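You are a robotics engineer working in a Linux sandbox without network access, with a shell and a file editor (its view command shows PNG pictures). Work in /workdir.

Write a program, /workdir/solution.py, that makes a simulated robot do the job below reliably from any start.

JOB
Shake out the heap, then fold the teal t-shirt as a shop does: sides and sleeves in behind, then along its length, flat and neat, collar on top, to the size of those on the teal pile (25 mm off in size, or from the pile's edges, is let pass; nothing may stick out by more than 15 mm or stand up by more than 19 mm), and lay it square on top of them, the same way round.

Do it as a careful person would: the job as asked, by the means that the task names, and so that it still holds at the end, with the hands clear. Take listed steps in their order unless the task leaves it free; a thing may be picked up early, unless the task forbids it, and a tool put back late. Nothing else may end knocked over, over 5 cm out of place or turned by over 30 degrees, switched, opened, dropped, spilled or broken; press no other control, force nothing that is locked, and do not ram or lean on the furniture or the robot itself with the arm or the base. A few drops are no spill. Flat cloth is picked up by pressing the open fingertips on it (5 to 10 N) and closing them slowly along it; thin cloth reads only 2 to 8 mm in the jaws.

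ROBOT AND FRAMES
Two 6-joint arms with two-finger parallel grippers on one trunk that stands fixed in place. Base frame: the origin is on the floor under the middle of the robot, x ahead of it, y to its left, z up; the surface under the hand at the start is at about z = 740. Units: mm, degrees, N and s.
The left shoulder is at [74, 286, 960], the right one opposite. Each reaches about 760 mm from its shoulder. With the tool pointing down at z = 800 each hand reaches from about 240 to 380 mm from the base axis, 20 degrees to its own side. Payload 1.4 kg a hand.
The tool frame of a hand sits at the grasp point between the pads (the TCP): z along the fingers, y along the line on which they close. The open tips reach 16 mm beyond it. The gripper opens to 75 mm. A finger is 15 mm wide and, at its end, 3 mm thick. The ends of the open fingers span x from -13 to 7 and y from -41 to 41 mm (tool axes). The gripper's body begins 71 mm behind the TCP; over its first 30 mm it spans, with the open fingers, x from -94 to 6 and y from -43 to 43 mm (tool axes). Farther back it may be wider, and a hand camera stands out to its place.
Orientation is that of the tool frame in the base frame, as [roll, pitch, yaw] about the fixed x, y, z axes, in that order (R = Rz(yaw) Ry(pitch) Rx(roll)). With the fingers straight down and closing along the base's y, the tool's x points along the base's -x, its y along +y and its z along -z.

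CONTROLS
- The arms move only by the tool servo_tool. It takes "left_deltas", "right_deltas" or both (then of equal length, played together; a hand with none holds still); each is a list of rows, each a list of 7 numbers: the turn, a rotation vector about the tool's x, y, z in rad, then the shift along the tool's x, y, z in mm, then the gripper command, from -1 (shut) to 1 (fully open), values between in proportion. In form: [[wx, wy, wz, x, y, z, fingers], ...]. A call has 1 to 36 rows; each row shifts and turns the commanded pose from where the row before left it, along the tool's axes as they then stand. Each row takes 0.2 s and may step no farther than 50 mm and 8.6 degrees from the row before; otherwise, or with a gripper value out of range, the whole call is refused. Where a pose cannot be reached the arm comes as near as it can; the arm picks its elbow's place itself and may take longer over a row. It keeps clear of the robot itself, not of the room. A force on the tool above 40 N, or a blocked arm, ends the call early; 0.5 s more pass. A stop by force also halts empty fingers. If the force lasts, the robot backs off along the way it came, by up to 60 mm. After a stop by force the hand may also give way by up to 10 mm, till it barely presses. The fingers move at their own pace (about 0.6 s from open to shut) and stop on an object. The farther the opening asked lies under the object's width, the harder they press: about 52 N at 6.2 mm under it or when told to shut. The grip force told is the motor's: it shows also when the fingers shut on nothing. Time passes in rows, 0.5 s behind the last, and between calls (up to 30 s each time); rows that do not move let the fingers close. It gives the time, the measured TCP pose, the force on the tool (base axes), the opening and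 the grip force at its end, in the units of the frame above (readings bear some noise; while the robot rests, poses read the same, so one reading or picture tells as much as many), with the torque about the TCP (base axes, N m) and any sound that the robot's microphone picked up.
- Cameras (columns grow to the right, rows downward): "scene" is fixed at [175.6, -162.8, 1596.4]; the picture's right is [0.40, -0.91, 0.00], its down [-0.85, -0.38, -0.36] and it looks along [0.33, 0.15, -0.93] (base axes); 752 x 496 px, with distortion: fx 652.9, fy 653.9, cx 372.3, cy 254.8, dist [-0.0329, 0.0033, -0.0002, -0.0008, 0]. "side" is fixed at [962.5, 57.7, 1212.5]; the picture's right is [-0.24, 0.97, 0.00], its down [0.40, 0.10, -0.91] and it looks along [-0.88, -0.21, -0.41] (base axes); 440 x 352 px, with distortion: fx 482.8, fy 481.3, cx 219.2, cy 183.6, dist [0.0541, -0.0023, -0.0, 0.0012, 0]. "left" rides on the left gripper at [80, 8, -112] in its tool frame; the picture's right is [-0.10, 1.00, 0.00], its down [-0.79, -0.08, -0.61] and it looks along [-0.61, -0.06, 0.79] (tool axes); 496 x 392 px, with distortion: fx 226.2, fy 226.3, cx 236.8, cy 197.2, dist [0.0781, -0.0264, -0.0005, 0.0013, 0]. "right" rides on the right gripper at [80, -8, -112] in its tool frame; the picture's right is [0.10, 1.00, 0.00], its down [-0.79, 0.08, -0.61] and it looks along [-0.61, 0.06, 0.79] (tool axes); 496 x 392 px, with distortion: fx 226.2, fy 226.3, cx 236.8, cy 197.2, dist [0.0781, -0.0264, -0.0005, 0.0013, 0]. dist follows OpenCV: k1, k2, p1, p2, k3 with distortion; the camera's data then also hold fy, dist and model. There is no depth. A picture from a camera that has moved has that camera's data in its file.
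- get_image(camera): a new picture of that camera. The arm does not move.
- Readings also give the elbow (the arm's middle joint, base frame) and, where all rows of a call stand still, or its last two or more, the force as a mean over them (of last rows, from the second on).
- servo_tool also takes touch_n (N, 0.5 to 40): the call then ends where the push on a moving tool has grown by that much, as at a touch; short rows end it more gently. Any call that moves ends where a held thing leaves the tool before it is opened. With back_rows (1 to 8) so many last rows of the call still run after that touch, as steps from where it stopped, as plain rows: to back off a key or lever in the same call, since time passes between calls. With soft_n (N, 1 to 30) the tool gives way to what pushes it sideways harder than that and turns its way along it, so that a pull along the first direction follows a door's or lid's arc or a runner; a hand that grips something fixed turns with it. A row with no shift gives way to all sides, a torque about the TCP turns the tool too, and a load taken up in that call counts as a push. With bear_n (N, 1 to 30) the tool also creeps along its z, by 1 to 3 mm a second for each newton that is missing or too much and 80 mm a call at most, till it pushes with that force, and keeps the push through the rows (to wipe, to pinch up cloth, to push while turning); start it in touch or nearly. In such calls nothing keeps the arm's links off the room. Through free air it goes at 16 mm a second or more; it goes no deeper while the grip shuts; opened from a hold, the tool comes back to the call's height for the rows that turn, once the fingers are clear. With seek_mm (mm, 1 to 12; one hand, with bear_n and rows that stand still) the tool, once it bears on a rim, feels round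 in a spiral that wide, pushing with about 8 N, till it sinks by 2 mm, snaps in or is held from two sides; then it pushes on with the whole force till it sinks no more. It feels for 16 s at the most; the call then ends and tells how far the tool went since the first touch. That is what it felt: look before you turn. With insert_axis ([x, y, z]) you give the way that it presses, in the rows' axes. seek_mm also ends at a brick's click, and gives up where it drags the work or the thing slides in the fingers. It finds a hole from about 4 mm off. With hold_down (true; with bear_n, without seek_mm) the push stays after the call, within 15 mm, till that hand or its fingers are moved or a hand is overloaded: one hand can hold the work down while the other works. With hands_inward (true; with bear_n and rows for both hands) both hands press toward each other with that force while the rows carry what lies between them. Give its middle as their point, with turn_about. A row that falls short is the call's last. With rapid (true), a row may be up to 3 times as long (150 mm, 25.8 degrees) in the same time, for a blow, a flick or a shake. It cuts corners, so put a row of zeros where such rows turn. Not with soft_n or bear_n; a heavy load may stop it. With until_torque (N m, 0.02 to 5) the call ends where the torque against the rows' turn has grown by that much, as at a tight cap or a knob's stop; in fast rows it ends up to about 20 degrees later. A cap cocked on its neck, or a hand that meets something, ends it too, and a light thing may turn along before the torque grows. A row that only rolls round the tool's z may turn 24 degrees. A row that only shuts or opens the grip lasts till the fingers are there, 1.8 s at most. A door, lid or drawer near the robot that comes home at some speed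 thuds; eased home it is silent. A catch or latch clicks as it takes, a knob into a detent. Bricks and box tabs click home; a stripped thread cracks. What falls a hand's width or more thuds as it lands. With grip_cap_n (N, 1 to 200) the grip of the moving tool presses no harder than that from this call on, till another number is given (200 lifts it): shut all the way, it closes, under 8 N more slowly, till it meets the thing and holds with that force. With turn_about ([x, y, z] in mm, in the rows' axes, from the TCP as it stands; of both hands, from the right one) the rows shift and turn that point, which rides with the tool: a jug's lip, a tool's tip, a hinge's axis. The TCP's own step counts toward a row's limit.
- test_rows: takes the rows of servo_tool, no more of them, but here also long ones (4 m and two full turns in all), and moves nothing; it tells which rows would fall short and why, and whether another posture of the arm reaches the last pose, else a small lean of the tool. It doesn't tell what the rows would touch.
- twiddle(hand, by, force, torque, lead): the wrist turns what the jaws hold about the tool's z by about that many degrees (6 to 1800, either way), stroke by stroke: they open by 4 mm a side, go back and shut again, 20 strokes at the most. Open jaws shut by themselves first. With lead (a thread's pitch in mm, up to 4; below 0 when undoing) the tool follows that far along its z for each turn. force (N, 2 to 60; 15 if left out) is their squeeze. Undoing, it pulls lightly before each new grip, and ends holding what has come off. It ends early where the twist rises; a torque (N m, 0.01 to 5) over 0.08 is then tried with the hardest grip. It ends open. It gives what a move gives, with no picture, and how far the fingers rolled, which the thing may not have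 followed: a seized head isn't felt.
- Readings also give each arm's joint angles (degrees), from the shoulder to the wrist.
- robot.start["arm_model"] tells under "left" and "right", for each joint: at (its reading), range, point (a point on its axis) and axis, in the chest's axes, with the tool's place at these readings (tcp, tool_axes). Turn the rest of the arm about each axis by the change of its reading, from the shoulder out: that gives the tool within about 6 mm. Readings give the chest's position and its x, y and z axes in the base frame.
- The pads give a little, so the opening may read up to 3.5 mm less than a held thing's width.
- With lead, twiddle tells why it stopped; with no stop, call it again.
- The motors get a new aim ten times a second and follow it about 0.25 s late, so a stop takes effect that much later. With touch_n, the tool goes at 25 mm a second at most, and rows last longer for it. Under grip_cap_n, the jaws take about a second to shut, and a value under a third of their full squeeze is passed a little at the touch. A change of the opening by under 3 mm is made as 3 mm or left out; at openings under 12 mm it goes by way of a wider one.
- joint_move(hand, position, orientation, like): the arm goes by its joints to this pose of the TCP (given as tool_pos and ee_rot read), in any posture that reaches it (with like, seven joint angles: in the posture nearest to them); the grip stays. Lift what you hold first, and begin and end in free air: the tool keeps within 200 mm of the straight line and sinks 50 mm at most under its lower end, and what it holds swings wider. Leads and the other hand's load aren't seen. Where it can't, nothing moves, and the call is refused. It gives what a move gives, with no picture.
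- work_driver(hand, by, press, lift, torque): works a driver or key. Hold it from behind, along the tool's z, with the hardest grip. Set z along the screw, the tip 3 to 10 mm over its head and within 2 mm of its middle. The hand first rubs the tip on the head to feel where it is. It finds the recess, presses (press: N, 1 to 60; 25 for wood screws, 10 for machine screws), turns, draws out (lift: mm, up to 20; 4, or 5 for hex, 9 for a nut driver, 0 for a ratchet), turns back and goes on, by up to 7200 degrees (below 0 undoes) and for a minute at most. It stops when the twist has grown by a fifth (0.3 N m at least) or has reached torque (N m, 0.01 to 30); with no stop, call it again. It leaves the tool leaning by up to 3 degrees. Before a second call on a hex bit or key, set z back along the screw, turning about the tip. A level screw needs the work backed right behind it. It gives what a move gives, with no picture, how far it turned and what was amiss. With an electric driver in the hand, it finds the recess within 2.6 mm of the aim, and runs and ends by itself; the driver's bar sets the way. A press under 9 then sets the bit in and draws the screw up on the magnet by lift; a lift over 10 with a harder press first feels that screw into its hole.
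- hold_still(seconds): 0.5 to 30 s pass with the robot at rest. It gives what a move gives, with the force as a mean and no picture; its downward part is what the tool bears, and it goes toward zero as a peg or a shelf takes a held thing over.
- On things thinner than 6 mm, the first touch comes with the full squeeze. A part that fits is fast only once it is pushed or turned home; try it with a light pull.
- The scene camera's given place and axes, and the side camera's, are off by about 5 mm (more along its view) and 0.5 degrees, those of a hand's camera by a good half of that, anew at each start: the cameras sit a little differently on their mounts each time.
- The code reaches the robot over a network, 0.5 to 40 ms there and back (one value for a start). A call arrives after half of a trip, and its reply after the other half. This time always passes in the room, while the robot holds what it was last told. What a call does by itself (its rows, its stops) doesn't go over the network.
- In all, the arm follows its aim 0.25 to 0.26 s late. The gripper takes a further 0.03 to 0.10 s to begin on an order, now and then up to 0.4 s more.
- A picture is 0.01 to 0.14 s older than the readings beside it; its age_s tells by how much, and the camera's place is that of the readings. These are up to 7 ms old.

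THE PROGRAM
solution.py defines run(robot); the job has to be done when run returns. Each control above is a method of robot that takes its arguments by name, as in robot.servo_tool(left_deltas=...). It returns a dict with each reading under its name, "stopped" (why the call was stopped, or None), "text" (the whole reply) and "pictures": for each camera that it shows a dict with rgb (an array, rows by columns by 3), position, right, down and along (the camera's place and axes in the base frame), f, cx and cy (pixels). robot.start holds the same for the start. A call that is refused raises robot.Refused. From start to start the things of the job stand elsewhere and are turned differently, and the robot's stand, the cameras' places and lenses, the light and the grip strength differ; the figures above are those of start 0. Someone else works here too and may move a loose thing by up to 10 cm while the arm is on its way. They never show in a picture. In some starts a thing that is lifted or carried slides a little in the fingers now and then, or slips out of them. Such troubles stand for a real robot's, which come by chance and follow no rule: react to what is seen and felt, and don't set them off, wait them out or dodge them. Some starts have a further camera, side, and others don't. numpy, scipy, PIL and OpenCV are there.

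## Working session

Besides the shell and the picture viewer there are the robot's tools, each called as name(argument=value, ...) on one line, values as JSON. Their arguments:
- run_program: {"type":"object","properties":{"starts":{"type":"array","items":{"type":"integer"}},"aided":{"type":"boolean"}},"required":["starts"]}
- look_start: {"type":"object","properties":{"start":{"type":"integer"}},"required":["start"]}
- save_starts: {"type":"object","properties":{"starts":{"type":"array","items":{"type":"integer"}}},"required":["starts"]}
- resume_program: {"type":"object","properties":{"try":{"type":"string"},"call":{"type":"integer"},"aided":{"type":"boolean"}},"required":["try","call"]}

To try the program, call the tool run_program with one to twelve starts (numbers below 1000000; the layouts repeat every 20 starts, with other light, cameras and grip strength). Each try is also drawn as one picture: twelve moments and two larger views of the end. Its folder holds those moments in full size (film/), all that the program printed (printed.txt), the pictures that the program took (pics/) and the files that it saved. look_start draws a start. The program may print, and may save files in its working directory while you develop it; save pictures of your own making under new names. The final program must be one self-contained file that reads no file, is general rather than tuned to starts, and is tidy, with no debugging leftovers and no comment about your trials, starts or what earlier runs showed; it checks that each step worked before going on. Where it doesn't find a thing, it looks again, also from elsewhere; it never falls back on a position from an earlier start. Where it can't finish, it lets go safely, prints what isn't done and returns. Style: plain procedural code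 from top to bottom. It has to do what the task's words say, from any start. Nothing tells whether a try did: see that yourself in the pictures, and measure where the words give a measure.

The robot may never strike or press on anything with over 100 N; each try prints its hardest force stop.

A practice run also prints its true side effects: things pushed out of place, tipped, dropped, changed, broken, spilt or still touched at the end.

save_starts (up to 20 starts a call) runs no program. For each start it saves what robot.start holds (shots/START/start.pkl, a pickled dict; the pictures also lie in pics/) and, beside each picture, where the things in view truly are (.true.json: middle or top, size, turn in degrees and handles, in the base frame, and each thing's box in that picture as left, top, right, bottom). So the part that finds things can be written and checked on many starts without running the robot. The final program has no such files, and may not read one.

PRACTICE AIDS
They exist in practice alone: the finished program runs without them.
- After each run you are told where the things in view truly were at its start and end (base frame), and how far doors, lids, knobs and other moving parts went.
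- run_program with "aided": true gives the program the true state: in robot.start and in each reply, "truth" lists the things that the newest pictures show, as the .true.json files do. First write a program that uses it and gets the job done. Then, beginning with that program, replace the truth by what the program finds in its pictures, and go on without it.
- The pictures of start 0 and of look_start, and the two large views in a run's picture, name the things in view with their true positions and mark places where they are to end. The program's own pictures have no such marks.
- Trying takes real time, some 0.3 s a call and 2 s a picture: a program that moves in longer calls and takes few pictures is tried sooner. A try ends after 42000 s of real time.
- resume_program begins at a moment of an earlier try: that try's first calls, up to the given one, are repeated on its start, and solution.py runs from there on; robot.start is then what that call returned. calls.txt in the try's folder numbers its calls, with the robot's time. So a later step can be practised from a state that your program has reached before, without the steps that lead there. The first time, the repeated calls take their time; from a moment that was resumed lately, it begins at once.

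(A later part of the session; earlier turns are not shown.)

```bash
cd /workdir; sed -n 1,300p w/parts/d_shirt.py
```

```text
from c_hands import *
# ---------------------------------------------------------------- finding the shirt

# The shirt's own frame starts in the middle of its hem; x runs across it, and the collar lies towards -y.
HALF_OUTLINE = -np.array([(231, 0), (238, 395), (283, 377), (357, 482), (323, 532), (213, 607),
                          (93, 657), (78, 673), (50, 658), (20, 652)], float)
OUTLINE = np.vstack([HALF_OUTLINE, HALF_OUTLINE[::-1] * (-1, 1), HALF_OUTLINE[:1]])
CUFF = HALF_OUTLINE[3]   # the near sleeve's outermost tip
FOLD = 139.0   # from the middle to a side fold
SHOULDER, NECK, COLLAR = -637.0, -652.0, -673.0   # where the shirt ends: at a side fold, in the middle, and at most
BOTH_LAYERS = 2.7   # the jaws read more than this when they hold front and back together


def largest_patch(field):
    labels, count = ndimage.label(ndimage.binary_opening(field > 0.5, iterations=2))
    sizes = np.bincount(labels.ravel())[1:]
    if not count or sizes.max() * CELL ** 2 < 1500:
        raise Trouble("the shirt is not in sight")
    return ndimage.binary_fill_holes(ndimage.binary_dilation(labels == 1 + sizes.argmax(), iterations=3, mask=field > 0.5))


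def cloth_on_table(pictures, z=TABLE_Z + 3):
    """A map that is 1 on the shirt, 0 on the bare table and nan where neither is seen; and the shirt's cells."""
    field = chart(pictures, "cloth", z, past_pile=True)
    shirt = largest_patch(field)
    return np.where(shirt, np.fmax(field, ndimage.binary_erosion(shirt, iterations=2)), field), shirt


def heap_on_table():
    """The cells that the shirt covers in every view, so that its height adds nothing to its outline."""
    pictures = look()
    views = [in_picture(picture, "cloth", MAP_XY, TABLE_Z + 6) for picture in pictures]
    views.append(np.where(np.abs(MAP_XY[..., 1] + 40) < 240,
                          in_picture(take_picture("scene"), "cloth", MAP_XY, TABLE_Z + 6), np.nan))
    return largest_patch(np.where(inside(MAP_XY, world["board"], BOARD_SIZE, -10), 0, np.fmin.reduce(views)))


def outermost_tip(shirt, origin):
    """The shirt's tip that is farthest from origin: where to pinch it, and the way that it points."""
    points = MAP_XY[shirt]
    tip = points[np.linalg.norm(points - origin, axis=1).argmax()]
    direction = bearing(tip - points[np.linalg.norm(points - tip, axis=1) < 60].mean(0))
    tip = points[np.linalg.norm(points - tip, axis=1) < 25].mean(0)
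    return tip, direction


def piece(wanted, outline=OUTLINE):
    points, normals = beads(outline, 8)
    keep = wanted(*points.T)
    return points[keep], normals[keep]


# Pieces of the outline on the side that is nearer to the robot.
HEM_PIECE = piece(lambda x, y: (x < 20) & (y > -220))
SHOULDER_PIECE = piece(lambda x, y: (x < 85) & (y < -590))
NECK_PIECE = piece(lambda x, y: (x > -120) & (y < -610))
# The chest with one sleeve, by how it is turned when the shirt is laid out from the other sleeve and the hem.
CHEST_PIECES = {-46: piece(lambda x, y: (x < 90) & (y < -300)), -134: piece(lambda x, y: (x > -90) & (y < -300))}
# The two ends of the shirt once its sides are folded in.
CHEST_END = tuple(map(np.vstack, zip(piece(lambda x, y: (np.abs(x) < FOLD) & (y < -600)),
                                     beads(np.array([(-FOLD, -450), (-FOLD, SHOULDER)]), 8),
                                     beads(np.array([(FOLD, SHOULDER), (FOLD, -450)]), 8))))
HEM_END = beads(np.array([(FOLD, -170), (FOLD - 5, 0), (5 - FOLD, 0), (-FOLD, -170)]), 8)
PAST_HEM = 68.0   # how far beyond the hem the shoulders are laid
# Side by side the hands lean inward; the farther they reach, the more they tip ahead: heading inward, lean and roll.
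UPRIGHT, TIPPED, STRETCHED = (90, 27, 0), (42, 43, -57), (29, 70, -80)


def fit(field, outline, pose, tolerance=5):
    """Settles a piece of the outline on the map; gives its pose and the share of it that fits."""
    pose, off = settle(field, *outline, pose)
    return pose, np.mean(np.abs(off) < tolerance)


def search(field, outline, turns, tolerance=5):
    poses = best_poses(slopes_of(field, tolerance + 1), *outline, turns)
    return max((fit(field, outline, pose, tolerance) for pose in poses[:5]), key=lambda found: found[1])


def traced(shirt, pose, wanted):
    """A piece of the outline that the shirt has now, in the frame of pose."""
    rim = max(cv2.findContours(shirt.astype(np.uint8), cv2.RETR_EXTERNAL, cv2.CHAIN_APPROX_NONE)[0], key=len)
    rim = ndimage.gaussian_filter1d(MAP_ORIGIN + CELL * rim[:, 0, ::-1], 2, axis=0, mode="wrap")
    return piece(wanted, local(rim[::3], pose))


def follow(field, outline, pose):
    """Finds a traced outline again, near the pose where it should be now."""
    seen, share = search(field, outline, pose[2] + np.arange(-15, 16, 3), 8)
    print("follow", pose, seen, share)
    return seen if share > 0.35 and np.linalg.norm(seen - pose) < 120 else pose


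def edge_at(field, pose, start, end, reach=45):
    """How far the cloth's edge lies outside of a line in the frame of pose; outside is on the line's right."""
    points, normals = beads(np.array([start, end], float), 8)
    off = edge_offsets(lambda p: on_map(field, p), placed(points, pose), turned(normals, pose[2]), reach, 0.3)
    if np.isfinite(off).mean() < 0.3:
        raise Trouble("an edge of the shirt is not where it should be")
    return np.nanmedian(off)


def shows_print(pictures, pose):
    chest = placed(np.mgrid[-70:71:5, -530:-420:5].reshape(2, -1).T, pose)
    share = np.mean(on_map(chart(pictures, "teal", TABLE_Z + 3), chest) < 0.4)
    print("print", share)
    return share > 0.025


# ---------------------------------------------------------------- room on the table

def on_table(points, margin):
    return inside(points, world["table"], TABLE_SIZE, margin).all()


def choose_bed():
    """Where the shirt is to lie once its sides are folded: collar to the right, on the table and in reach."""
    return np.array([445.0, max(y for y in range(100, 291, 5) if y == 100 or on_table((790, y), 0)), 0.0])


def board_places(side, turn):
    """Places on the table to which the board can be pushed from where it belongs, the nearest first."""
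    for distance in range(0, 520, 10):
        for slant in sorted(np.linspace(-0.9, 0.9, 9) * SLANT, key=abs):
            pose = np.array([*placed(distance * np.array([slant, side]), world["home"]), turn])
            if on_table(placed(rectangle(*BOARD_SIZE), pose), -70):
                yield pose


def make_room():
    """Slides the board to the right till it is clear of the bed, but still in reach."""
    def effort(pose):
        return reach("right", placed((0, -BOARD_SIZE[1] / 2), pose)).clip(570) + 0.3 * np.linalg.norm(pose - world["home"])

    def room(pose):
        return COLLAR - local(placed(rectangle(*BOARD_SIZE), pose), world["bed"])[:, 1].max()

    goal = min((pose for pose in board_places(-1, world["bed"][2]) if room(pose) > 55), key=effort)
    print("room", goal, reach("right", placed((0, -BOARD_SIZE[1] / 2), goal)))
    move_board(goal, lambda pose: room(pose) > 28)


# ---------------------------------------------------------------- from a heap to a flat shirt

def across(direction, hand, spot):
    """The heading at which the jaws shut along a direction."""
    outward = bearing(spot - shoulder(hand)[:2]) / 2
    return outward + wrap(2 * (direction + 90 - outward)) / 2


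def pinch_tip(hand, shirt, origin):
    spot, direction = outermost_tip(shirt, origin)
    pinch({hand: spot}, {hand: across(direction, hand, spot)})


def raised(hand, height):
    return at_height(tip_of(hand), max(tip_of(hand)[2], TABLE_Z + height))


def hold_up(middle, length, height, rolled=(0, 0)):
    """Raises the cloth between the hands, level and taut; gives its length."""
    carry({hand: [raised(hand, 90), (450, middle + SIDE[hand] * length / 2, TABLE_Z + height)] for hand in HANDS},
          dict.fromkeys(HANDS, 0), 60, 0.3, rolled=rolled)
    return pull_taut()


def take_heap():
    """Takes the shirt by its outermost tip, with the right hand if that reaches it."""
    shirt = heap_on_table()
    middle = MAP_XY[shirt].mean(0)
    shirt &= np.minimum(reach("left", MAP_XY), reach("right", MAP_XY)) < 680
    shirt &= inside(MAP_XY, world["table"], TABLE_SIZE, 15) & (MAP_XY[..., 0] > 250)
    spot, _ = outermost_tip(shirt, middle)
    pinch_tip("right" if reach("right", spot) < max(650, reach("left", spot)) else "left", shirt, middle)


def hand_over():
    """The left hand trails the shirt to the right, where the right hand takes the same tip."""
    retire(["right"])
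    carry({"left": [raised("left", 160), (420, 170, 1400), (420, 140, 1100), (420, -150, TABLE_Z + 50),
                    (420, -200, TABLE_Z + 15)]}, {"left": -45}, 60, 0.1)
    let_go(["left"])
    retire(["left"])
    pinch_tip("right", heap_on_table(), (420, 370))


def shake_out(middle):
    """Shakes the shirt from the right hand, and takes the trailing corner with the left; gives their distance."""
    for z in (1390, 1180):
        retire(["left"])
        carry({"right": [raised("right", 160), (400, -60, 1300), (380, -100, 1530)]}, {"right": 35}, 60, 0.1)
        shake(["right"], (-20, 105, -15))
        carry({"right": [(390, -180, z + 100), (410, -330, z), (430, -450, z - 170)]}, {"right": -10}, 45, 0.1)
        trail = np.where(MAP_XY[..., 1] > -280, chart(peek("left", (405, -40)), "cloth", TABLE_Z + 3), 0)
        if (trail > 0.5).sum() * CELL ** 2 > 3000:
            pinch_tip("left", largest_patch(trail), (430, -640))
            return hold_up(middle, min(gap(), 630), 550)
    raise Trouble("the shirt does not hang down from the hand")


def lay_away(middle, length, start, far, height):
    """Sweeps the shirt between the hands away over the table, so fast that what hangs down trails and lands flat."""
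    def first_in_reach(choices, z):
        x = next((x for x in choices if all(awkwardness(hand, np.array([x, lanes[hand], TABLE_Z + z]), 0, 0.3, roll=rolls[hand]) < 8
                                            for hand in HANDS)), choices[-1])
        print("lay", x, z, length)
        return x, TABLE_Z + z

    lanes = {hand: middle + SIDE[hand] * (length + 16) / 2 for hand in HANDS}
    ends = np.array([first_in_reach(range(290, 450, 10), start), first_in_reach(range(far, 700, -5), height)])
    for shares, pace in (((0,), 40), ((0, 0, 0.17, 0.34, 0.51, 0.66, 0.78, 0.87, 0.93, 0.97, 1), 140)):
        way = ends[0] + np.outer(shares, ends[1] - ends[0])
        carry({hand: [(x, lanes[hand], z) for x, z in way] for hand in HANDS}, dict.fromkeys(HANDS, 0), pace, 0.3)


def take_shoulders():
    """Regrips till the hands hold a sleeve and the opposite corner, lays the chest out, and takes it by the shoulders."""
    middle = max(y for y in range(-200, 31, 5) if on_table((740, y + 375), 0))
    for attempt in range(10):
        if "right" not in holding:
            hand_over()
        length = shake_out(middle)
        print("diagonal", length)
        if length < 722:   # not yet a sleeve and the opposite corner
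            let_go(["left" if length > 600 and attempt % 2 == 0 else "right"])
            continue
        shake(HANDS, (-130, 0, 0))
        lay_away(middle, length, 490, 725, 75)
        let_go(["right"])
        field, _ = cloth_on_table(peek("right", (410, middle - 130)))
        pose, share, turn = max(((*search(field, outline, range(turn - 15, turn + 16, 3), 14), turn)
                                 for turn, outline in CHEST_PIECES.items()), key=lambda found: found[1])
        print("sleeve", pose, share)
        if share > 0.45 and abs(pose[2] - turn) < 12:
            let_go(["left"])
            retire(HANDS)
            neck, _ = fit(field, NECK_PIECE, pose)
            print("neck", neck, _, placed((FOLD, SHOULDER), neck) - placed((FOLD, SHOULDER), pose))
            pinch({"left": placed((-206, -595), pose), "right": placed((170, -609), neck)},
                  {"left": max(turn, -108), "right": turn + 154}, 0.35, 2)
            return
    raise Trouble("the shirt would not open")


def take_one_side():
    """Shakes the shirt by its shoulders, so that front and back hang true, and takes the hem below the right hand."""
    middle = world["bed"][1] - 230
    width = hold_up(middle, 365, 690, (-70, -55))
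    print("shoulders", width)
    shake(HANDS, (-110, 0, 0))
    devrun.snap()
    lay_away(middle, width, 660, 820, 220)
    carry({"left": [(780, middle + 40, TABLE_Z + 90)], "right": [(780, min(middle - 300, -330), TABLE_Z + 150)]}, pace=50, firmness=0.3)
    let_go(["left"])
    retire(["left"])
    devrun.snap()
    _, shirt = cloth_on_table(peek("left", (390, middle - 90)))
    corner = outermost(shirt, np.zeros(3), (-1, -1), (200, middle - 330), (560, middle))
    y = min(corner[1] + 98, middle - width / 2 + 95)
    edge = outermost(shirt, np.zeros(3), (-1, 0), (200, y - 8), (560, y + 8))
    print("corner", corner, edge, middle - width / 2)
    pinch({"left": edge + (22, 0)}, {"left": -12}, 0.35, 2, least=BOTH_LAYERS)
    spread_out((-65, 108))   # the right hand rolls the long way round, as the shirt has turned over since it took hold


# ---------------------------------------------------------------- folding

def spread_out(rolled):
    """Lifts the shirt by the two ends of a side's fold line, so that this side drops, and lays it out with that on top."""
    middle = world["bed"][1] + SHOULDER / 2
    length = hold_up(middle, 565, 580, rolled)
    print("side", length)
    shake(HANDS, (-110, 0, 0))
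    devrun.snap()
    lay_away(middle, length, 540, 795, 45)
    devrun.snap()
    let_go(HANDS)
    retire(HANDS)


def outermost(shirt, pose, way, low, high):
    """The shirt's last point in one direction, within a box; all in the frame of pose."""
    points = local(MAP_XY[shirt], pose)
    points = points[((points > low) & (points < high)).all(1)]
    if not len(points):
        raise Trouble("the shirt does not lie spread out")
    return points[points @ way > (points @ way).max() - 4].mean(0)


def find_flat_shirt():
    """Maps the spread shirt; gives its pose as the hem and as the near shoulder show it, and whether it lies face up."""
    pictures = look()
    field, shirt = cloth_on_table(pictures)
    (hem, hem_share), (top, top_share) = (search(field, outline, range(-21, 22, 3)) for outline in (HEM_PIECE, SHOULDER_PIECE))
    print("inspect", hem, hem_share, top, top_share)
    if min(hem_share, top_share) < 0.55 or np.linalg.norm(placed((0, NECK), top) - placed((0, NECK), hem)) > 90:
        raise Trouble("the shirt does not lie flat")
    return field, shirt, hem, top, shows_print(pictures, top)
```

```bash
cd /workdir; sed -n 300,571p w/parts/d_shirt.py; cat w/mk.py; cat w/devrun.py
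```

```text
def hem_corner(shirt, hem):
    return outermost(shirt, hem, (-1, 1), (-300, -150), (0, 50))


def fold_first_side():
    """Sees to it that the shirt lies on its face, with the far side folded in; gives what is seen of it."""
    field, shirt, hem, top, face_up = find_flat_shirt()
    if face_up:
        edge = outermost(shirt, hem, (0, 1), (-FOLD - 40, -100), (-FOLD - 25, 50))[1]
        pinch({"left": placed((-FOLD + 4, edge - 22), hem), "right": placed((-FOLD - 10, SHOULDER + 20), top)},
              {hand: top[2] - 90 * SIDE[hand] for hand in HANDS}, 0.35, 2, 25, BOTH_LAYERS)
        spread_out((-65, -65))
        field, shirt, hem, top, face_up = find_flat_shirt()
    if face_up:
        raise Trouble("the shirt does not lie on its face")
    return field, shirt, hem, top


def fold_second_side(field, shirt, hem, top):
    """Turns the near side and its sleeve over like a page, about a line parallel to the first fold."""
    body = np.array([*hem[:2], bearing(hem[:2] - placed((0, NECK), top)) - 90])
    far = [(FOLD + 10 + edge_at(field, body, (FOLD + 10, y - 60), (FOLD + 10, y + 60)), y) for y in (-100, -500)]
    cuff = placed(outermost(shirt, body, (-1, 0), (-450, -560), (0, -400)), body)
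    print("fold", far, "slack", placed(CUFF, body) - cuff, body)
    if np.linalg.norm(placed(CUFF, body) - cuff) > 48:
        raise Trouble("the first side is not folded in neatly")
    far = placed(far, body)
    strip = moved(np.array([*far[0], bearing(far[0] - far[1]) - 90]), (-FOLD - 22, 100))   # folds and pinches take up 22 mm
    pinch({"left": placed(hem_corner(shirt, hem) + (-2, -14), hem), "right": cuff + (10, -20)},
          {"left": hem[2] - 90, "right": top[2] + 102}, 0.1)
    drawn = strip - (0, 0, np.degrees(max(0, placed((0, -500), strip)[0] - 660) / 500))
    print("strip", strip, drawn)
    arcs = {}
    for hand in HANDS:
        radius, y = local(tip_of(hand, read=True)[:2], strip) + (FOLD, 2 * SIDE[hand])
        arcs[hand] = [at_height(placed((radius * unit(angle)[0] - FOLD, y), drawn),
                                TABLE_Z + 8 + angle / 15 - 0.88 * radius * unit(angle)[1]) for angle in range(0, 181, 30)]
    carry({hand: arc[:1] for hand, arc in arcs.items()}, pace=20)
    carry({hand: arc[1:] for hand, arc in arcs.items()}, {"left": strip[2], "right": strip[2] - 15}, 35, 3, rolled=(-90, -90))
    holding.clear()
    shift(dict.fromkeys(HANDS, (0, 0, 0)), grip=0.1)
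    carry({"left": [tip_of("left") + (45, 0, z) for z in (0, 180)], "right": [tip_of("right") + (25, 0, z) for z in (12, 180)]},
          pace=25, firmness=0.3)
    retire(HANDS)


def side_edges(field, pose, y):
    """Where the two side folds are, around y in the frame of pose."""
    return (-FOLD - edge_at(field, pose, (-FOLD, y + 30), (-FOLD, y - 30)),
            FOLD + edge_at(field, pose, (FOLD, y - 30), (FOLD, y + 30)))


def boxed(shirt, turns):
    """The pose of the smallest rectangle round the cloth, in the middle of its end towards +y."""
    turn = min(turns, key=lambda turn: np.ptp(turned(MAP_XY[shirt], -turn), axis=0).prod())
    x, y = turned(MAP_XY[shirt], -turn).T
    return np.array([*turned(((x.min() + x.max()) / 2, y.max()), turn), turn])


def near_edge(y):
    """Where the table begins, at this distance to the side."""
    return next(x for x in range(100, 600) if on_table((x, y), 0))


def swing_round():
    """Swings the collar end towards the robot, as far as the table goes, so that both hands reach the shoulders."""
    field, shirt = cloth_on_table(look(), TABLE_Z + 5)
    poses = [centred(field, boxed(shirt, range(-20, 21)), (-100, -500))]
    widths = [np.ptp(side_edges(field, poses[0], y)) for y in (-60, -300, -550)]
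    print("widths", widths)
    while len(poses) < 20:
        pose = pivoted(poses[-1], (0, -160), poses[-1][2] - 4)
        corner = placed((-FOLD, SHOULDER), pose)
        if corner[0] < 238 or not on_table(corner, 0):
            break
        poses.append(pose)
    print("swing", poses[-1])
    slide("right", (-105, -500), poses, 30, -0.2)


def centred(field, pose, stations):
    """A pose set midway between the side folds, as they lie at two places along the shirt."""
    low, high = (placed((np.mean(side_edges(field, pose, y)), y), pose) for y in stations)
    return moved(np.array([*high, wrap(bearing(low - high) - 90)]), (0, -stations[1]))


def find_end(field, outline, turns, stations):
    """The shirt's pose as one end of it shows it, once its sides are folded in."""
    pose, share = search(field, outline, turns, 8)
    print("end", pose, share)
    if share < 0.55:
        raise Trouble("the sides are not folded in neatly")
    return centred(field, pose, stations)


def fold_length():
    """Rolls the chest over onto the hem's half, so low that the sleeves cannot drop out.

    The arms are too short for one stroke: half way they press down and draw the whole shirt round and nearer."""
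    def tip(hand, pose, y, z):
        return at_height(placed((lanes[hand], y), pose), TABLE_Z + z)

    def headings(style, pose):
        return {hand: pose[2] + 90 - style[0] * SIDE[hand] for hand in HANDS}

    def go(style, *steps):
        carry({hand: [tip(hand, *step) for step in steps] for hand in HANDS}, headings(style, steps[-1][0]), 28,
              lean=style[1], rolled=style[2:] * 2)
        devrun.snap(("side", "scene"))

    def middle():
        return np.mean([tip_of(hand, read=True)[:2] for hand in HANDS], axis=0)

    def farthest(style, last, z):
        for y in np.arange(last, SHOULDER + 200, -5):
            if all(awkwardness(hand, tip(hand, hem, y, z), headings(style, hem)[hand], 1, *style[1:]) < 5 for hand in HANDS):
                break
        return y

    def draw(poses, y):
        go(TIPPED, (hem, y, -4))
        held = local(middle(), hem)
        go(UPRIGHT, *[(pose, y, -5) for pose in poses])
        ease_off(HANDS)
        picture = take_picture("scene")
        devrun.keep([picture])
        seen = follow(in_picture(picture, "cloth", MAP_XY, TABLE_Z + 10), outline, moved(np.r_[middle(), -90], -held))
        return np.r_[seen[:2], bearing(seen[:2] - middle()) - bearing(-held)]

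    field, shirt = cloth_on_table(look(), TABLE_Z + 9)
    chest = find_end(field, CHEST_END, range(-78, -23, 3), (-450, -590))
    hem = find_end(field, HEM_END, range(-66, -11, 3), (-50, -300))
    outline = traced(shirt, hem, lambda x, y: y > -170)
    lane = np.ptp(side_edges(field, chest, -590)) / 2 - 25
    lanes = {hand: -SIDE[hand] * lane for hand in HANDS}
    ends = {hand: SHOULDER - edge_at(field, chest, (x - 8, SHOULDER), (x + 8, SHOULDER)) for hand, x in lanes.items()}
    print("lane", lane, ends, chest, hem, np.ptp(side_edges(field, hem, -50)))
    pinch({hand: tip(hand, chest, ends[hand] + 9, 0)[:2] for hand in HANDS}, headings(UPRIGHT, chest), 0.2, 3, UPRIGHT[1])
    lanes = {hand: local(tip_of(hand, read=True)[:2], chest)[0] - 2 * SIDE[hand] for hand in HANDS}
    y = farthest(TIPPED, -320, -4)
    go(UPRIGHT, (chest, SHOULDER + 35, 30), (chest, SHOULDER + 75, 52))
    go(TIPPED, (chest, SHOULDER + 140, 52), (hem, y, 54))
    pivot = (0, -110)
    spare = placed(pivot, hem)[0] - pivot[1] + (SHOULDER + y) / 2 - max(near_edge(0) - 30, 190)
    drawn = moved(hem, (0, spare / unit(hem[2])[1]))
    hem = draw([pivoted(drawn, pivot, turn) for turn in np.linspace(hem[2], -94, 7)], y)
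    end = farthest(STRETCHED, PAST_HEM, 25)
    print("stroke", lanes, y, drawn, hem, end)
    go(TIPPED, (hem, local(middle(), hem)[1] + 10, 48), (hem, -170, 62))
    go(STRETCHED, (hem, -110, 72), (hem, end - 30, 120))
    go(STRETCHED, (hem, end - 10, 70), (hem, end, 25))
    let_go(HANDS)
    retire(HANDS)


def find_packet(pictures):
    """The folded shirt's pose, in the middle of its crease and with x towards the collar; its width there; its outline."""
    field, shirt = cloth_on_table(pictures, TABLE_Z + 12)
    pose = centred(field, boxed(shirt, range(50, 131)), (-60, -280))
    pose = moved(pose, (0, edge_at(field, pose, (100, 0), (-100, 0))))
    packet, size = pose - (0, 0, 90), np.ptp(local(MAP_XY[shirt], pose), axis=0)[::-1]
    print("packet", packet, size, [np.ptp(side_edges(field, pose, y)) for y in (-40, -160, -240, -310)])
    return packet, np.ptp(side_edges(field, pose, -40)), traced(shirt, packet, lambda x, y: x > 30)


def scoop(packet, width):
    """Slips a finger of each hand under the folded shirt, from the sides and near the crease, and grips it there.

    Gives where each hand holds it, in its own frame, and at what height that hand felt the table."""
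    spots = {hand: placed((35, SIDE[hand] * (width / 2 + 12)), packet) for hand in HANDS}
    hover(spots, {hand: packet[2] - 60 * SIDE[hand] for hand in HANDS}, 0.2, 0.5, 63, 90, 40)
    shift(dict.fromkeys(HANDS, (0, 0, -37)), rows=3)
    grips = {hand: np.array([35, SIDE[hand] * width / 2, TABLE_Z - 16 + (measured(hand) - aim[hand][0])[2]]) for hand in HANDS}
    steer(grips, packet, [(0, 12, 17), (2, -16, 17)], pace=10)
    for hand in HANDS:   # a finger that has jammed on the table is raised a little
        grips[hand][2] += 5 * (np.linalg.norm(measured(hand) - aim[hand][0]) > 20)
    steer(grips, packet, [(2, -16, 17), (5, -44, 17)], pace=10)
    shift(dict.fromkeys(HANDS, (0, 0, 0)), grip=-1)
    holding.update(HANDS)
    for hand in HANDS:
        grips[hand][:2] = local(tip_of(hand, read=True)[:2], packet) + (-6, 14 * SIDE[hand])
    print("grips", grips)
    return grips


def steer(grips, pose, steps, pace=25, heading=60, lean=63):
    """Moves the hands to their grips on a folded shirt at this pose, and by steps ahead, outward and up from there."""
    paths = {hand: [grip + np.multiply(step, (1, SIDE[hand], 1)) for step in steps] for hand, grip in grips.items()}
    carry({hand: [at_height(placed(point[:2], pose), point[2]) for point in path] for hand, path in paths.items()},
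          {hand: pose[2] - heading * SIDE[hand] for hand in grips}, pace, 0.5, lean=lean)
    devrun.snap(("side", "scene"))


def release(grips, pose, height, heading=60, lean=63):
    """Draws the lower fingers out from under the folded shirt, each while the other hand keeps it in place."""
    def draw_out(hand):
        holding.discard(hand)
        shift({hand: (0, 0, 0)}, grip=-0.2)
        steer({hand: grips[hand]}, pose, [(-8, 55, height + 8), (-8, 70, height + 60)], 25, heading, lean)

    draw_out("right")
    shift({"right": (0, 0, 0)}, grip=-1)
    steer({"right": grips["right"]}, pose, [(5, -15, height + 55), (5, -15, height - 2)], 30, heading, min(lean, 45))
    draw_out("left")
    steer({"right": grips["right"]}, pose, [(5, -15, height + 60)], 30, heading, min(lean, 45))
    steer(grips, np.array([380, pose[1], 0]), [(0, 90, 280)], 60, heading, 30)
    retire(HANDS)


def push_away():
    """Slides the folded shirt to the back of the table, so that the board fits in before it."""
    packet, width, _ = find_packet(look())
    if abs(packet[1]) > 55 or abs(packet[2]) > 7:
        centre = placed((120, 0), packet)
        lever = np.clip(125 ** 2 * np.radians(packet[2]) * centre[1] / (centre[1] ** 2 + 100), -100, 60)
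        slide("left" if centre[1] > 0 else "right", (160 + lever, 0), np.linspace(packet, (packet[0], 0, 0), 3), 0, 1)
        packet, width, _ = find_packet(look())
    grips = scoop(packet, width)
    goal = moved(packet, (min(625, near_edge(0) + TABLE_SIZE[0] - 360) - packet[0], 0))
    steer(grips, packet, [(0, 0, 6)], 12)
    steer(grips, goal, [(0, 0, 6)])
    release(grips, goal, 0)


def stack():
    """Brings the board before the folded shirt and draws the shirt up onto the pile, crease first."""
    pictures = look()
    find_board(pictures)
    packet, width, outline = find_packet(pictures)
    move_board(moved(packet * (1, 1, 0), (-BOARD_SIZE[0] / 2 - 20, -3)))
    pictures = look()
    find_board(pictures)
    packet = follow(cloth_on_table(pictures, TABLE_Z + 12)[0], outline, packet)
    end = moved(world["board"], (-PILE_SIZE[0] / 2 - 6, 3)) + (0, 0, 1)
    grips = scoop(packet, width)
    steer(grips, packet, [(0, 0, 40), (-10, 2, 85)], 20)
    steer(grips, end, [(330, 2, 85), (170, 2, 75)])
    steer(grips, end, [(0, 2, 75), (0, 2, 62)], 25, 70, 30)
    release(grips, end, 52, 70, 30)


def put_board_back():
    move_board(world["home"])


# ---------------------------------------------------------------- the job

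def clear_hands():
    """Lowers what is held onto the table, lets go of it, and takes the hands clear."""
    with suppress(Trouble, robot.Refused):
        if any(tip_of(hand)[2] > TABLE_Z + 140 for hand in holding):
            carry({hand: [(470, -50 + 160 * SIDE[hand] * (len(holding) - 1), TABLE_Z + 110)] for hand in holding},
                  dict.fromkeys(holding, 0), 60, 0.1, rolled=(0, 0))
    for hand in HANDS:
        with suppress(Trouble, robot.Refused):
            let_go([hand])
    with suppress(Trouble, robot.Refused):
        retire(HANDS)


def attempt(*steps):
    """Takes the steps in turn; tells whether all of them worked."""
    for step in steps:
        try:
            step()
            devrun.mark(step.__name__)
        except (Trouble, robot.Refused) as trouble:
            print(f"{step.__name__}: {trouble}")
            clear_hands()
            return False
    return True
"""mk.py try call 'code' | - : driver that resumes (and runs the whole job when begun at a start)"""
import sys,glob,textwrap
t,n,code=sys.argv[1:4]
if code=='-': code=sys.stdin.read()
st=max((f for f in glob.glob(f'/workdir/runs/{t}/st/*.pkl') if int(f.split('/')[-1][:-4])<=int(n)),key=lambda f:int(f.split('/')[-1][:-4]))
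open('/workdir/solution.py','w').write(f'''import sys; sys.path.insert(0,'/workdir/w')
import devrun; from devrun import mark, snap
from d_shirt import *
import d_shirt as d, traceback
def fold_sides(): fold_second_side(*fold_first_side())
def late(): assert time.time()-T0<52*60, 'dev limit'
def scan1(): devrun.scan((430,10))
def scan2(): devrun.scan(world['board'][:2]+(30,0),base=787); snap(('scene',)); devrun.judge()
ALL=[make_room, take_heap, take_shoulders, take_one_side, fold_sides, late, swing_round, fold_length, push_away, stack, scan2, put_board_back]
import time; T0=time.time(); so=d.shake_out
def limited(m):
    assert time.time()-T0<{sys.argv[4] if len(sys.argv)>4 else 42}*60, 'dev limit'
    return so(m)
d.shake_out=limited
def steps(*fs):
    for f in fs: f(); mark(f.__name__)
def rest(f): steps(*ALL[ALL.index(f):])
def run(r):
    try:
        if r.start['time_s']<0.5:
            devrun.begin(r); find_bearings(); world['home']=world['board']; world['bed']=choose_bed(); print(world['bed']); mark('cal')
            while not attempt(*ALL) and time.time()-T0<40*60: pass
            return
        R=devrun.begin(r,'{st}'); R.n={n}
{textwrap.indent(code,' '*8)}
    except Exception: traceback.print_exc(file=sys.stdout)
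''')
import sys,os,pickle,time,traceback,glob
sys.path.insert(0,'/workdir/w'); sys.path.insert(0,'/workdir/w/parts')
import numpy as np, devlog, importlib
import a_motion as c
np.set_printoptions(precision=1,suppress=True,linewidth=200,legacy='1.25')
MODS=[importlib.import_module(os.path.basename(f)[:-3]) for f in sorted(glob.glob('/workdir/w/parts/?_*.py'))]
def setall(name,v):
    for m in MODS:
        if hasattr(m,name): setattr(m,name,v)
from b_see import *
KEEP=('rgb','position','right','down','along','f','fy','cx','cy','dist','camera','joints')
R=None
def begin(r,resume=None):
    global R
    MODS[2].devrun=MODS[3].devrun=sys.modules[__name__]; devlog.quiet(); R=devlog.Tap(r,c); setall('robot',R); readings.update(r.start)
    os.makedirs('st',exist_ok=True); R.hook=lambda:dump(f'st/{R.n}.pkl')
    look0=MODS[1].look
    def look(*a,**k):
        P=look0(*a,**k)
        pickle.dump(([{k:p[k] for k in KEEP} for p in P],dict(world),dict(errors),dict(R.truth)),open(f'look_{R.n:03d}.pkl','wb'))
        print('LOOK',R.n); R.T(); return P
    setall('look',look)
    peek0=MODS[2].peek
    def peek(*a,**k):
        P=peek0(*a,**k)
        pickle.dump(([{k:p[k] for k in KEEP} for p in P],dict(world),dict(errors),dict(R.truth)),open(f'look_{R.n:03d}.pkl','wb'))
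        print('PEEK',R.n); R.T(); return P
    setall('peek',peek)
    cal0=MODS[1].calibrate
    def calibrate(high,low):
        pickle.dump(([{k:p[k] for k in KEEP} for p in high],[{k:p[k] for k in KEEP} for p in low],dict(R.truth)),open('cal.pkl','wb')); cal0(high,low)
        b=R.truth.get('shirt board'); print('CAL',world,errors,b and world['board']-[*b['centre'][:2],b['yaw']+90])
    setall('calibrate',calibrate)
    if resume:
        S=pickle.load(open(resume,'rb')); aim.update(S['aim']); world.update(S['world']); errors.update(S['errors']); holding.update(S['holding']); rolls.update(S.get('rolls',{})); R.n=S['n']; R.truth.update(S['truth']); readings.update(S['readings'])
        return R
    for h in HANDS: aim[h]=[None,None,1.0]; adopt_measured(h)
    sweep({h:[joints_for(h,at_height(aim[h][0],max(aim[h][0][2],1000)),aim[h][1]),REST[h]] for h in HANDS},grip=-1)
    return R
def mark(tag):
    print('MARK',tag,R.n,time.strftime('%H:%M:%S')); R.T(); b=R.truth.get('shirt board')
    if b: print('    board',b['centre'],b['yaw']+90,world.get('board'))
    dump(f'st/{R.n}.pkl'); sys.stdout.flush()
def dump(f):
    pickle.dump(dict(aim=aim,world=world,errors=errors,holding=holding,rolls=rolls,n=R.n,truth=R.truth,readings={k:v for k,v in readings.items() if k not in('pictures','truth')}),open(f,'wb'))
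def snap(cams=('side',)):
    for cam in cams:
        try: cv2.imwrite(f'snap_{R.n+1:03d}_{cam}.png',R.get_image(camera=cam)['pictures'][cam]['rgb'][...,::-1])
        except R.Refused: pass
def keep(P):
    pickle.dump(([{k:p[k] for k in KEEP} for p in P],dict(world),dict(errors),dict(R.truth)),open(f'look_{R.n:03d}.pkl','wb')); print('PEEK',R.n); R.T()
def scan(c,hand='left',base=740,xs=(-110,0,110),ys=(-70,70)):
    ch=MODS[2]; P=[]
    for i,y in enumerate(ys):
        for x in xs[::1-2*(i%2)]:
            j,cost=ch.options(hand,np.array([c[0]+x+30,c[1]+y,base+150.]),0,3,lean=-20)
            sweep({hand:[j[np.unravel_index(cost.argmin(),cost.shape)]]},grip=-1,rest=1); P.append(take_picture(hand))
    ch.retire([hand]); keep(P)
def judge():
    t,p=R.truth.get('teal t-shirt'),R.truth.get('pile')
    pose=np.array([*p['centre'][:2],p['yaw']+90]); f=lambda q:np.r_[local(q[:2],pose),q[2]-787].round().astype(int).tolist()
    print('JUDGE corners',[f(q) for q in t['corners']],'neck',f(t['neck']),'middle',f(t['centre']),'top',t['top_z']-787,'own',[f(q) for q in t['own_corners']],'pile in board',local(pose[:2],world['board']),pose[2]-world['board'][2])
```

```bash
cd /workdir; ls runs | tail -8; grep -n "" runs/079_start133/log.txt | sed -n 1,140p | cut -c1-260
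```

```text
075_start97
076_start102
076_start115
077_start124
077_start130
078_start130
079_start133
079_start144
1:#1 1r 1.4s 4R  |l 335,266,1108 e0,4,-3 F-2,-1,-2 w0.0 |r 336,-299,1115 e-1,1,4 F-0,-0,1 w0.0
2:#3 2r 3.8s 9R  |l 468,170,1032 e-3,1,-2 F-1,-1,-0 w0.0 |r 351,-115,1103 e-0,0,3 F-0,-0,0 w0.0
3:#6 3r 7.3s 15R  |l 370,89,1199 e1,-1,-6 F1,0,-1 w0.0 |r 442,-519,1087 e-2,1,-0 F-2,-0,-1 w0.0
4:#9 3r 9.5s 8R  |l 333,262,1111 e-1,0,-0 F2,-1,2 w0.0 |r 336,-302,1109 e-1,-2,-2 F1,0,3 w0.0
5:LOOK 9
6:    T [[502, 137, 744], [546, 39, 742], [388, 103, 752], [573, 125, 741]] neck [514, -67, 745] open 0.12 top 884.0
7:#10 2r 10.7s 3R  |l 298,302,941 e-2,2,1 F1,0,0 w0.0 |r 301,-303,941 e1,-3,1 F-1,1,-0 w0.0
8:#13 2r 12.3s 5R  |l 596,303,944 e-4,3,4 F-4,-1,-0 w0.0 |r 596,-303,945 e-4,-3,5 F-0,-0,0 w0.0
9:#16 2r 13.9s 5R  |l 299,201,940 e-1,1,0 F2,1,0 w0.0 |r 305,-202,939 e5,-2,-1 F3,1,0 w0.0
10:#19 2r 16.1s 8R  |l 351,328,942 e1,-2,2 F-1,0,-1 w0.0 |r 347,-328,938 e-3,2,-2 F-1,-0,0 w0.0
11:#22 1r 17.6s 4R  |l 340,258,1107 e5,-3,-4 F-1,0,0 w0.0 |r 337,-300,1112 e0,-0,1 F2,0,2 w0.0
12:CAL {'table': array([ 644.1, -194.8,    9.7]), 'board': array([ 575.5, -345.1,   16.6])} {'left': array([ 0.1, -0.6, -0.5, -0.2, -1.1, -5.7,  1.4, -0.1,  0. , -0.4,  0. , -0.1,  0.6,  2.3,  0.3]), 'right': array([ 0.2,  0.6, -0. ,  0.8, -1.6, -0.1, -0.2,  0
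13:[445. 290.   0.]
14:MARK cal 22 12:30:54
15:    T [[502, 137, 744], [546, 39, 742], [388, 103, 752], [573, 125, 741]] neck [514, -67, 745] open 0.12 top 884.0
16:    board [578.0, -345.0, 744.0] 17.0 [ 575.5 -345.1   16.6]
17:room [ 530.3 -609.     0. ] 664.9461692409864
18:board [ 575.5 -345.1   16.6] goal [ 530.3 -609.     0. ]
19:#23 10r 29.2s 6R  |r 592,-151,836 e1,1,12 F3,1,0 w0.0
20:#24 1r 30.1s 2  |r 592,-151,784 e-0,1,12 F0,1,0 w0.0
21:#25 8r 34.9s 21  |r 600,-423,761 e6,15,6 F-6,4,1 w0.0
22:#26 2r 36.5s 5  |r 590,-424,934 e-1,-2,-11 F-6,1,-1 w0.0
23:#27 2r 38.2s 6R  |r 340,-300,1112 e3,0,1 F0,-1,2 w0.0
24:#28 2r 40.5s 9R  |l 467,169,1034 e-4,0,0 F-1,0,-0 w0.0 |r 348,-116,1101 e-3,-0,1 F0,1,1 w0.0
25:#31 4r 44.1s 15R  |l 372,88,1199 e3,-2,-6 F0,1,-1 w0.0 |r 442,-519,1087 e-2,1,-0 F-2,0,-1 w0.0
26:#34 3r 46.4s 8R  |l 335,262,1112 e0,1,0 F2,-0,2 w0.0 |r 336,-301,1111 e-0,-1,-1 F0,1,0 w0.0
27:LOOK 34
28:    T [[502, 137, 744], [546, 39, 742], [388, 103, 752], [573, 125, 741]] neck [514, -67, 745] open 0.12 top 884.0
29:MARK make_room 34 12:31:31
30:    T [[502, 137, 744], [546, 39, 742], [388, 103, 752], [573, 125, 741]] neck [514, -67, 745] open 0.12 top 884.0
31:    board [543.0, -582.0, 744.0] 2.0 [ 539.9 -583.8    2.3]
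32:#35 3r 49.0s 9R  |l 469,168,1034 e-2,-1,1 F-3,-1,-0 w0.0 |r 349,-116,1104 e-2,-1,4 F-0,-1,1 w0.0
33:#38 3r 52.7s 15R  |l 372,87,1203 e2,-3,-2 F1,-2,2 w0.0 |r 446,-519,1090 e2,1,2 F-4,1,-2 w0.0
34:#41 2r 55.0s 8R  |l 337,260,1111 e3,-1,0 F2,-1,4 w0.0 |r 339,-301,1110 e2,-1,-1 F0,-1,1 w0.0
35:LOOK 41
36:    T [[502, 137, 744], [546, 39, 742], [388, 103, 752], [573, 125, 741]] neck [514, -67, 745] open 0.12 top 884.0
37:#43 3r 57.2s 8R  |r 382,77,827 e1,-3,3 F0,0,1 w52.5
38:#44 6r 58.2s 2  |r 385,80,777 e3,-1,5 F0,0,1 w52.5
39:#45 17r 59.3s 3  |r 387,84,761 e12,8,24 F1,1,8 w52.5
40:#46 25r 60.8s 1  |r 395,88,762 e20,12,25 F1,0,6 w3.8
41:MARK take_heap 46 12:32:34
42:    T [[502, 138, 744], [546, 38, 742], [404, 112, 758], [573, 125, 741]] neck [513, -67, 745] open 0.11 top 884.0
43:    board [543.0, -582.0, 744.0] 2.0 [ 539.9 -583.8    2.3]
44:#47 15r 61.7s 2  |l 337,260,1111 e3,-1,-0 F1,-0,2 w0.0
45:    T [[502, 138, 744], [546, 38, 742], [404, 112, 758], [573, 125, 741]] neck [513, -67, 745] open 0.11 top 884.0
46:#48 47r 65.4s 15R  |r 360,-110,1514 e2,2,-11 F-1,-1,-5 w3.8
47:    T [[439, -97, 753], [319, -94, 979], [361, -106, 1540], [295, -104, 848]] neck [410, -20, 1185] open 0.08 top 1545.0
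48:#49 23r 67.5s 8R  |r 368,-106,1513 e10,6,-11 F-1,1,-2 w3.8
49:    T [[387, -130, 746], [419, -22, 984], [368, -102, 1539], [391, -35, 845]] neck [441, -116, 1181] open 0.05 top 1545.0
50:#50 31r 70.7s 13  |r 413,-445,1224 e0,3,-4 F0,1,0 w3.5
51:    T [[396, -216, 742], [453, -312, 774], [435, -444, 1238], [335, -227, 749]] neck [490, -454, 881] open 0.12 top 1246.0
52:#51 14r 72.2s 5R  |l 153,-25,1008 e4,0,-0 F0,-1,-0 w0.0
53:    T [[396, -216, 742], [453, -312, 774], [434, -444, 1238], [335, -227, 749]] neck [494, -446, 881] open 0.12 top 1246.0
54:#53 12r 73.6s 4R  |l 340,-41,1016 e0,-1,1 F-1,1,-0 w0.0
55:    T [[396, -216, 742], [453, -312, 774], [435, -444, 1238], [335, -227, 749]] neck [493, -446, 881] open 0.12 top 1246.0
56:PEEK 54
57:    T [[396, -216, 742], [453, -312, 774], [435, -444, 1238], [335, -227, 749]] neck [493, -446, 881] open 0.12 top 1246.0
58:#55 18r 75.7s 7R  |l 336,-232,825 e2,0,13 F-3,3,2 w52.8
59:    T [[396, -216, 742], [453, -312, 774], [435, -444, 1238], [335, -227, 749]] neck [493, -446, 881] open 0.12 top 1246.0
60:#56 9r 76.6s 2  |l 340,-235,776 e6,-3,15 F-4,5,4 w52.8
61:    T [[400, -221, 742], [455, -313, 774], [435, -444, 1238], [337, -230, 747]] neck [495, -446, 881] open 0.12 top 1246.0
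62:#57 11r 77.7s 3  |l 339,-233,782 e14,-13,62 F0,5,14 w53.1
63:    T [[400, -220, 742], [455, -313, 774], [434, -443, 1238], [336, -228, 747]] neck [495, -446, 881] open 0.12 top 1246.0
64:#58 6r 78.4s 1  |l 339,-234,780 e12,-9,52 F-3,5,11 w53.1
65:#59 10r 79.5s 1  |l 338,-234,780 e11,-10,51 F-4,4,9 w0.0
66:#60 10r 80.7s 1  |l 355,-245,787 e28,-20,58 F2,-1,8 w59.2
67:#61 10r 81.8s 3  |l 339,-231,780 e12,-6,12 F2,-3,-1 w59.5
68:    T [[400, -218, 742], [455, -313, 773], [435, -444, 1238], [345, -226, 751]] neck [495, -446, 881] open 0.12 top 1246.0
69:#62 11r 83.0s 3  |l 338,-228,781 e19,-13,61 F5,1,12 w59.5
70:    T [[400, -218, 742], [455, -313, 773], [434, -443, 1238], [344, -226, 752]] neck [495, -446, 881] open 0.12 top 1246.0
71:#63 8r 83.9s 1  |l 339,-230,779 e15,-4,38 F5,1,9 w59.8
72:#64 10r 85.0s 1  |l 338,-231,779 e13,-4,38 F-1,3,7 w0.0
73:#65 11r 86.1s 1  |l 351,-240,785 e27,-14,44 F1,-1,7 w66.9
74:#66 12r 87.3s 3  |l 335,-230,780 e10,-4,12 F6,-4,0 w67.2
75:    T [[400, -218, 742], [455, -313, 773], [435, -444, 1238], [343, -226, 751]] neck [495, -446, 881] open 0.12 top 1246.0
76:#67 11r 88.4s 3  |l 337,-230,781 e18,-12,61 F4,3,14 w67.5
77:    T [[400, -218, 742], [455, -313, 773], [434, -443, 1238], [344, -226, 751]] neck [495, -446, 881] open 0.12 top 1246.0
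78:#68 7r 89.1s 1  |l 337,-232,778 e13,-4,38 F-4,8,9 w67.5
79:#69 11r 90.2s 1  |l 335,-234,778 e11,-5,38 F1,3,11 w0.0
80:#70 12r 91.3s 1  |l 346,-242,784 e22,-14,44 F5,-0,8 w67.2
81:#71 11r 92.4s 3  |l 335,-231,779 e11,-3,12 F4,-2,2 w67.5
82:    T [[400, -218, 742], [455, -313, 773], [435, -444, 1238], [341, -226, 751]] neck [495, -446, 881] open 0.12 top 1246.0
83:take_shoulders: the fingers did not pick up the cloth
84:#72 31r 94.8s 10R  |r 462,-134,943 e2,-86,82 F-0,-2,4 w3.5
85:   !! right hand out of reach, approached as far as the arm can: row 9 (row 9: the arm would meet the other arm; short by 52.0 mm and 0.0 degrees)
86:   !! the left forearm leant on something, up to 5 N
87:    T [[400, -218, 742], [457, -313, 771], [491, -135, 949], [340, -226, 751]] neck [478, -344, 795] open 0.15 top 958.0
88:#73 12r 95.7s 1  |l 332,-228,777 e8,-0,9 F1,1,3 w41.6
89:#74 10r 96.5s 5  |l 332,-228,777 e6,2,-165 F2,0,2 w41.6
90:   !! left hand out of reach, approached as far as the arm can: row 1 (row 1: the arm would meet the other arm; short by 34.0 mm and 0.0 degrees)
91:    T [[399, -218, 742], [457, -312, 771], [490, -135, 948], [337, -227, 746]] neck [477, -345, 795] open 0.15 top 957.0
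92:#75 9r 97.2s 4R  |l 332,-228,777 e6,2,-165 F2,0,3 w41.6
93:   !! left hand out of reach, approached as far as the arm can: row 1 (row 1: the arm would meet the other arm; short by 61.0 mm and 2.0 degrees)
94:    T [[399, -218, 742], [457, -312, 771], [490, -135, 948], [337, -227, 746]] neck [477, -345, 795] open 0.15 top 957.0
95:#76 12r 98.1s 1  |r 461,-132,941 e-1,2,-2 F-0,-0,0 w41.6
96:#77 9r 98.8s 1  |r 456,-132,962 e-6,2,-11 F-3,-2,-1 w41.6
97:#78 15r 100.0s 9R  |l 339,-243,859 e5,-504,-252 F4,-4,-0 w41.3 |r 442,-140,1082 e106,160,-30 F0,0,-2 w41.6
98:   !! left hand out of reach, approached as far as the arm can: row 2 (row 2: the arm would meet the other arm; short by 72.0 mm and 7.0 degrees)
99:room [ 530.3 -609.     0. ] 664.9461692409864
100:MARK make_room 78 12:39:34
101:    T [[399, -218, 742], [456, -313, 771], [523, -149, 743], [338, -227, 749]] neck [475, -349, 788] open 0.15 top 847.0
102:    board [543.0, -582.0, 744.0] 2.0 [ 539.9 -583.8    2.3]
103:#79 4r 102.6s 10R  |l 469,166,1034 e-2,-3,0 F0,1,0 w0.0 |r 344,-112,1100 e-7,3,1 F-0,-2,-0 w0.0
104:#82 3r 106.2s 15R  |l 367,85,1206 e-3,-5,1 F0,1,-1 w0.0 |r 434,-521,1090 e-11,-1,3 F-0,-0,-1 w0.0
105:#85 3r 108.5s 8R  |l 331,260,1115 e-3,-1,4 F-0,0,1 w0.0 |r 330,-303,1113 e-7,-3,2 F2,-0,3 w0.0
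106:LOOK 85
107:    T [[399, -218, 742], [456, -313, 771], [523, -149, 743], [338, -227, 749]] neck [475, -349, 788] open 0.15 top 847.0
108:#87 2r 110.4s 6R  |r 512,-159,833 e-4,0,9 F-0,-1,0 w51.8
109:#88 5r 111.3s 2  |r 512,-158,781 e-5,1,10 F0,-1,1 w51.8
110:#89 13r 112.4s 3  |r 513,-158,762 e-1,4,24 F1,0,10 w52.2
111:#90 16r 113.5s 1  |r 513,-158,761 e-1,3,24 F-1,0,6 w3.2
112:MARK take_heap 90 12:40:23
113:    T [[400, -218, 742], [457, -313, 769], [519, -154, 741], [338, -226, 749]] neck [477, -348, 786] open 0.16 top 848.0
114:    board [543.0, -582.0, 744.0] 2.0 [ 539.9 -583.8    2.3]
115:#91 12r 114.4s 2  |l 331,260,1115 e-3,-1,4 F1,-1,2 w0.0
116:    T [[400, -218, 742], [457, -313, 769], [519, -154, 741], [338, -226, 749]] neck [477, -348, 786] open 0.16 top 848.0
117:#92 40r 118.0s 15R  |r 357,-112,1520 e-1,-1,-6 F-1,1,0 w2.9
118:    T [[462, -49, 778], [378, -6, 1005], [374, -91, 1519], [410, -160, 854]] neck [342, -29, 1183] open 0.07 top 1547.0
119:#93 20r 120.2s 8R  |r 364,-109,1516 e6,2,-9 F-1,-0,-2 w2.9
120:    T [[366, -98, 763], [481, -118, 998], [384, -89, 1517], [314, -98, 851]] neck [375, 13, 1188] open 0.08 top 1539.0
121:#94 32r 123.3s 13  |r 406,-447,1222 e-6,2,-5 F2,-1,3 w2.9
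122:    T [[387, -208, 742], [432, -319, 780], [428, -441, 1202], [384, -376, 741]] neck [390, -380, 867] open 0.13 top 1233.0
123:#95 15r 124.9s 5R  |l 140,-29,1015 e-8,-4,6 F-1,1,-1 w0.0
124:    T [[387, -208, 742], [432, -318, 780], [428, -441, 1202], [384, -376, 741]] neck [369, -374, 870] open 0.13 top 1233.0
125:#97 13r 126.2s 4R  |l 330,-39,1024 e-10,1,9 F-0,2,-1 w0.0
126:    T [[387, -208, 742], [432, -318, 780], [428, -441, 1202], [384, -376, 741]] neck [370, -374, 870] open 0.13 top 1233.0
127:PEEK 98
128:    T [[387, -208, 742], [432, -318, 780], [428, -441, 1202], [384, -376, 741]] neck [370, -374, 870] open 0.13 top 1233.0
129:#99 17r 127.9s 5R  |l 392,-222,823 e-7,-4,8 F-1,1,0 w52.8
130:    T [[387, -208, 742], [432, -318, 780], [428, -441, 1202], [384, -376, 741]] neck [370, -374, 870] open 0.13 top 1233.0
131:#100 12r 128.8s 2  |l 396,-222,775 e-3,-4,11 F-2,7,1 w52.8
132:    T [[387, -207, 742], [432, -318, 780], [428, -441, 1202], [384, -376, 741]] neck [370, -374, 870] open 0.13 top 1233.0
133:#101 13r 129.9s 3  |l 404,-231,762 e8,-25,40 F-0,-0,6 w52.8
134:    T [[397, -213, 742], [433, -319, 779], [428, -441, 1202], [384, -376, 741]] neck [370, -374, 870] open 0.13 top 1233.0
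135:#102 8r 130.6s 1  |l 403,-231,761 e12,-31,53 F-1,-3,9 w52.8
136:#103 18r 132.0s 1  |l 404,-232,761 e12,-32,53 F-1,0,6 w2.6
137:#104 48r 135.6s 15R  |l 443,281,1289 e-2,-1,-4 F-2,-1,-6 w2.6 |r 426,-218,1292 e-6,4,-5 F-0,-0,-1 w2.9
138:    T [[437, 277, 1280], [517, 130, 892], [445, -211, 1274], [466, 152, 752]] neck [421, -156, 928] open 0.17 top 1305.0
139:#105 8r 136.3s 1  |l 442,302,1292 e-2,-2,-1 F-2,-2,-5 w2.6 |r 426,-238,1293 e-6,6,-4 F0,1,1 w2.9
140:#106 9r 137.1s 1  |l 442,322,1292 e-3,-3,-1 F-2,-2,-4 w2.6 |r 426,-260,1292 e-6,5,-5 F3,1,3 w2.9
```

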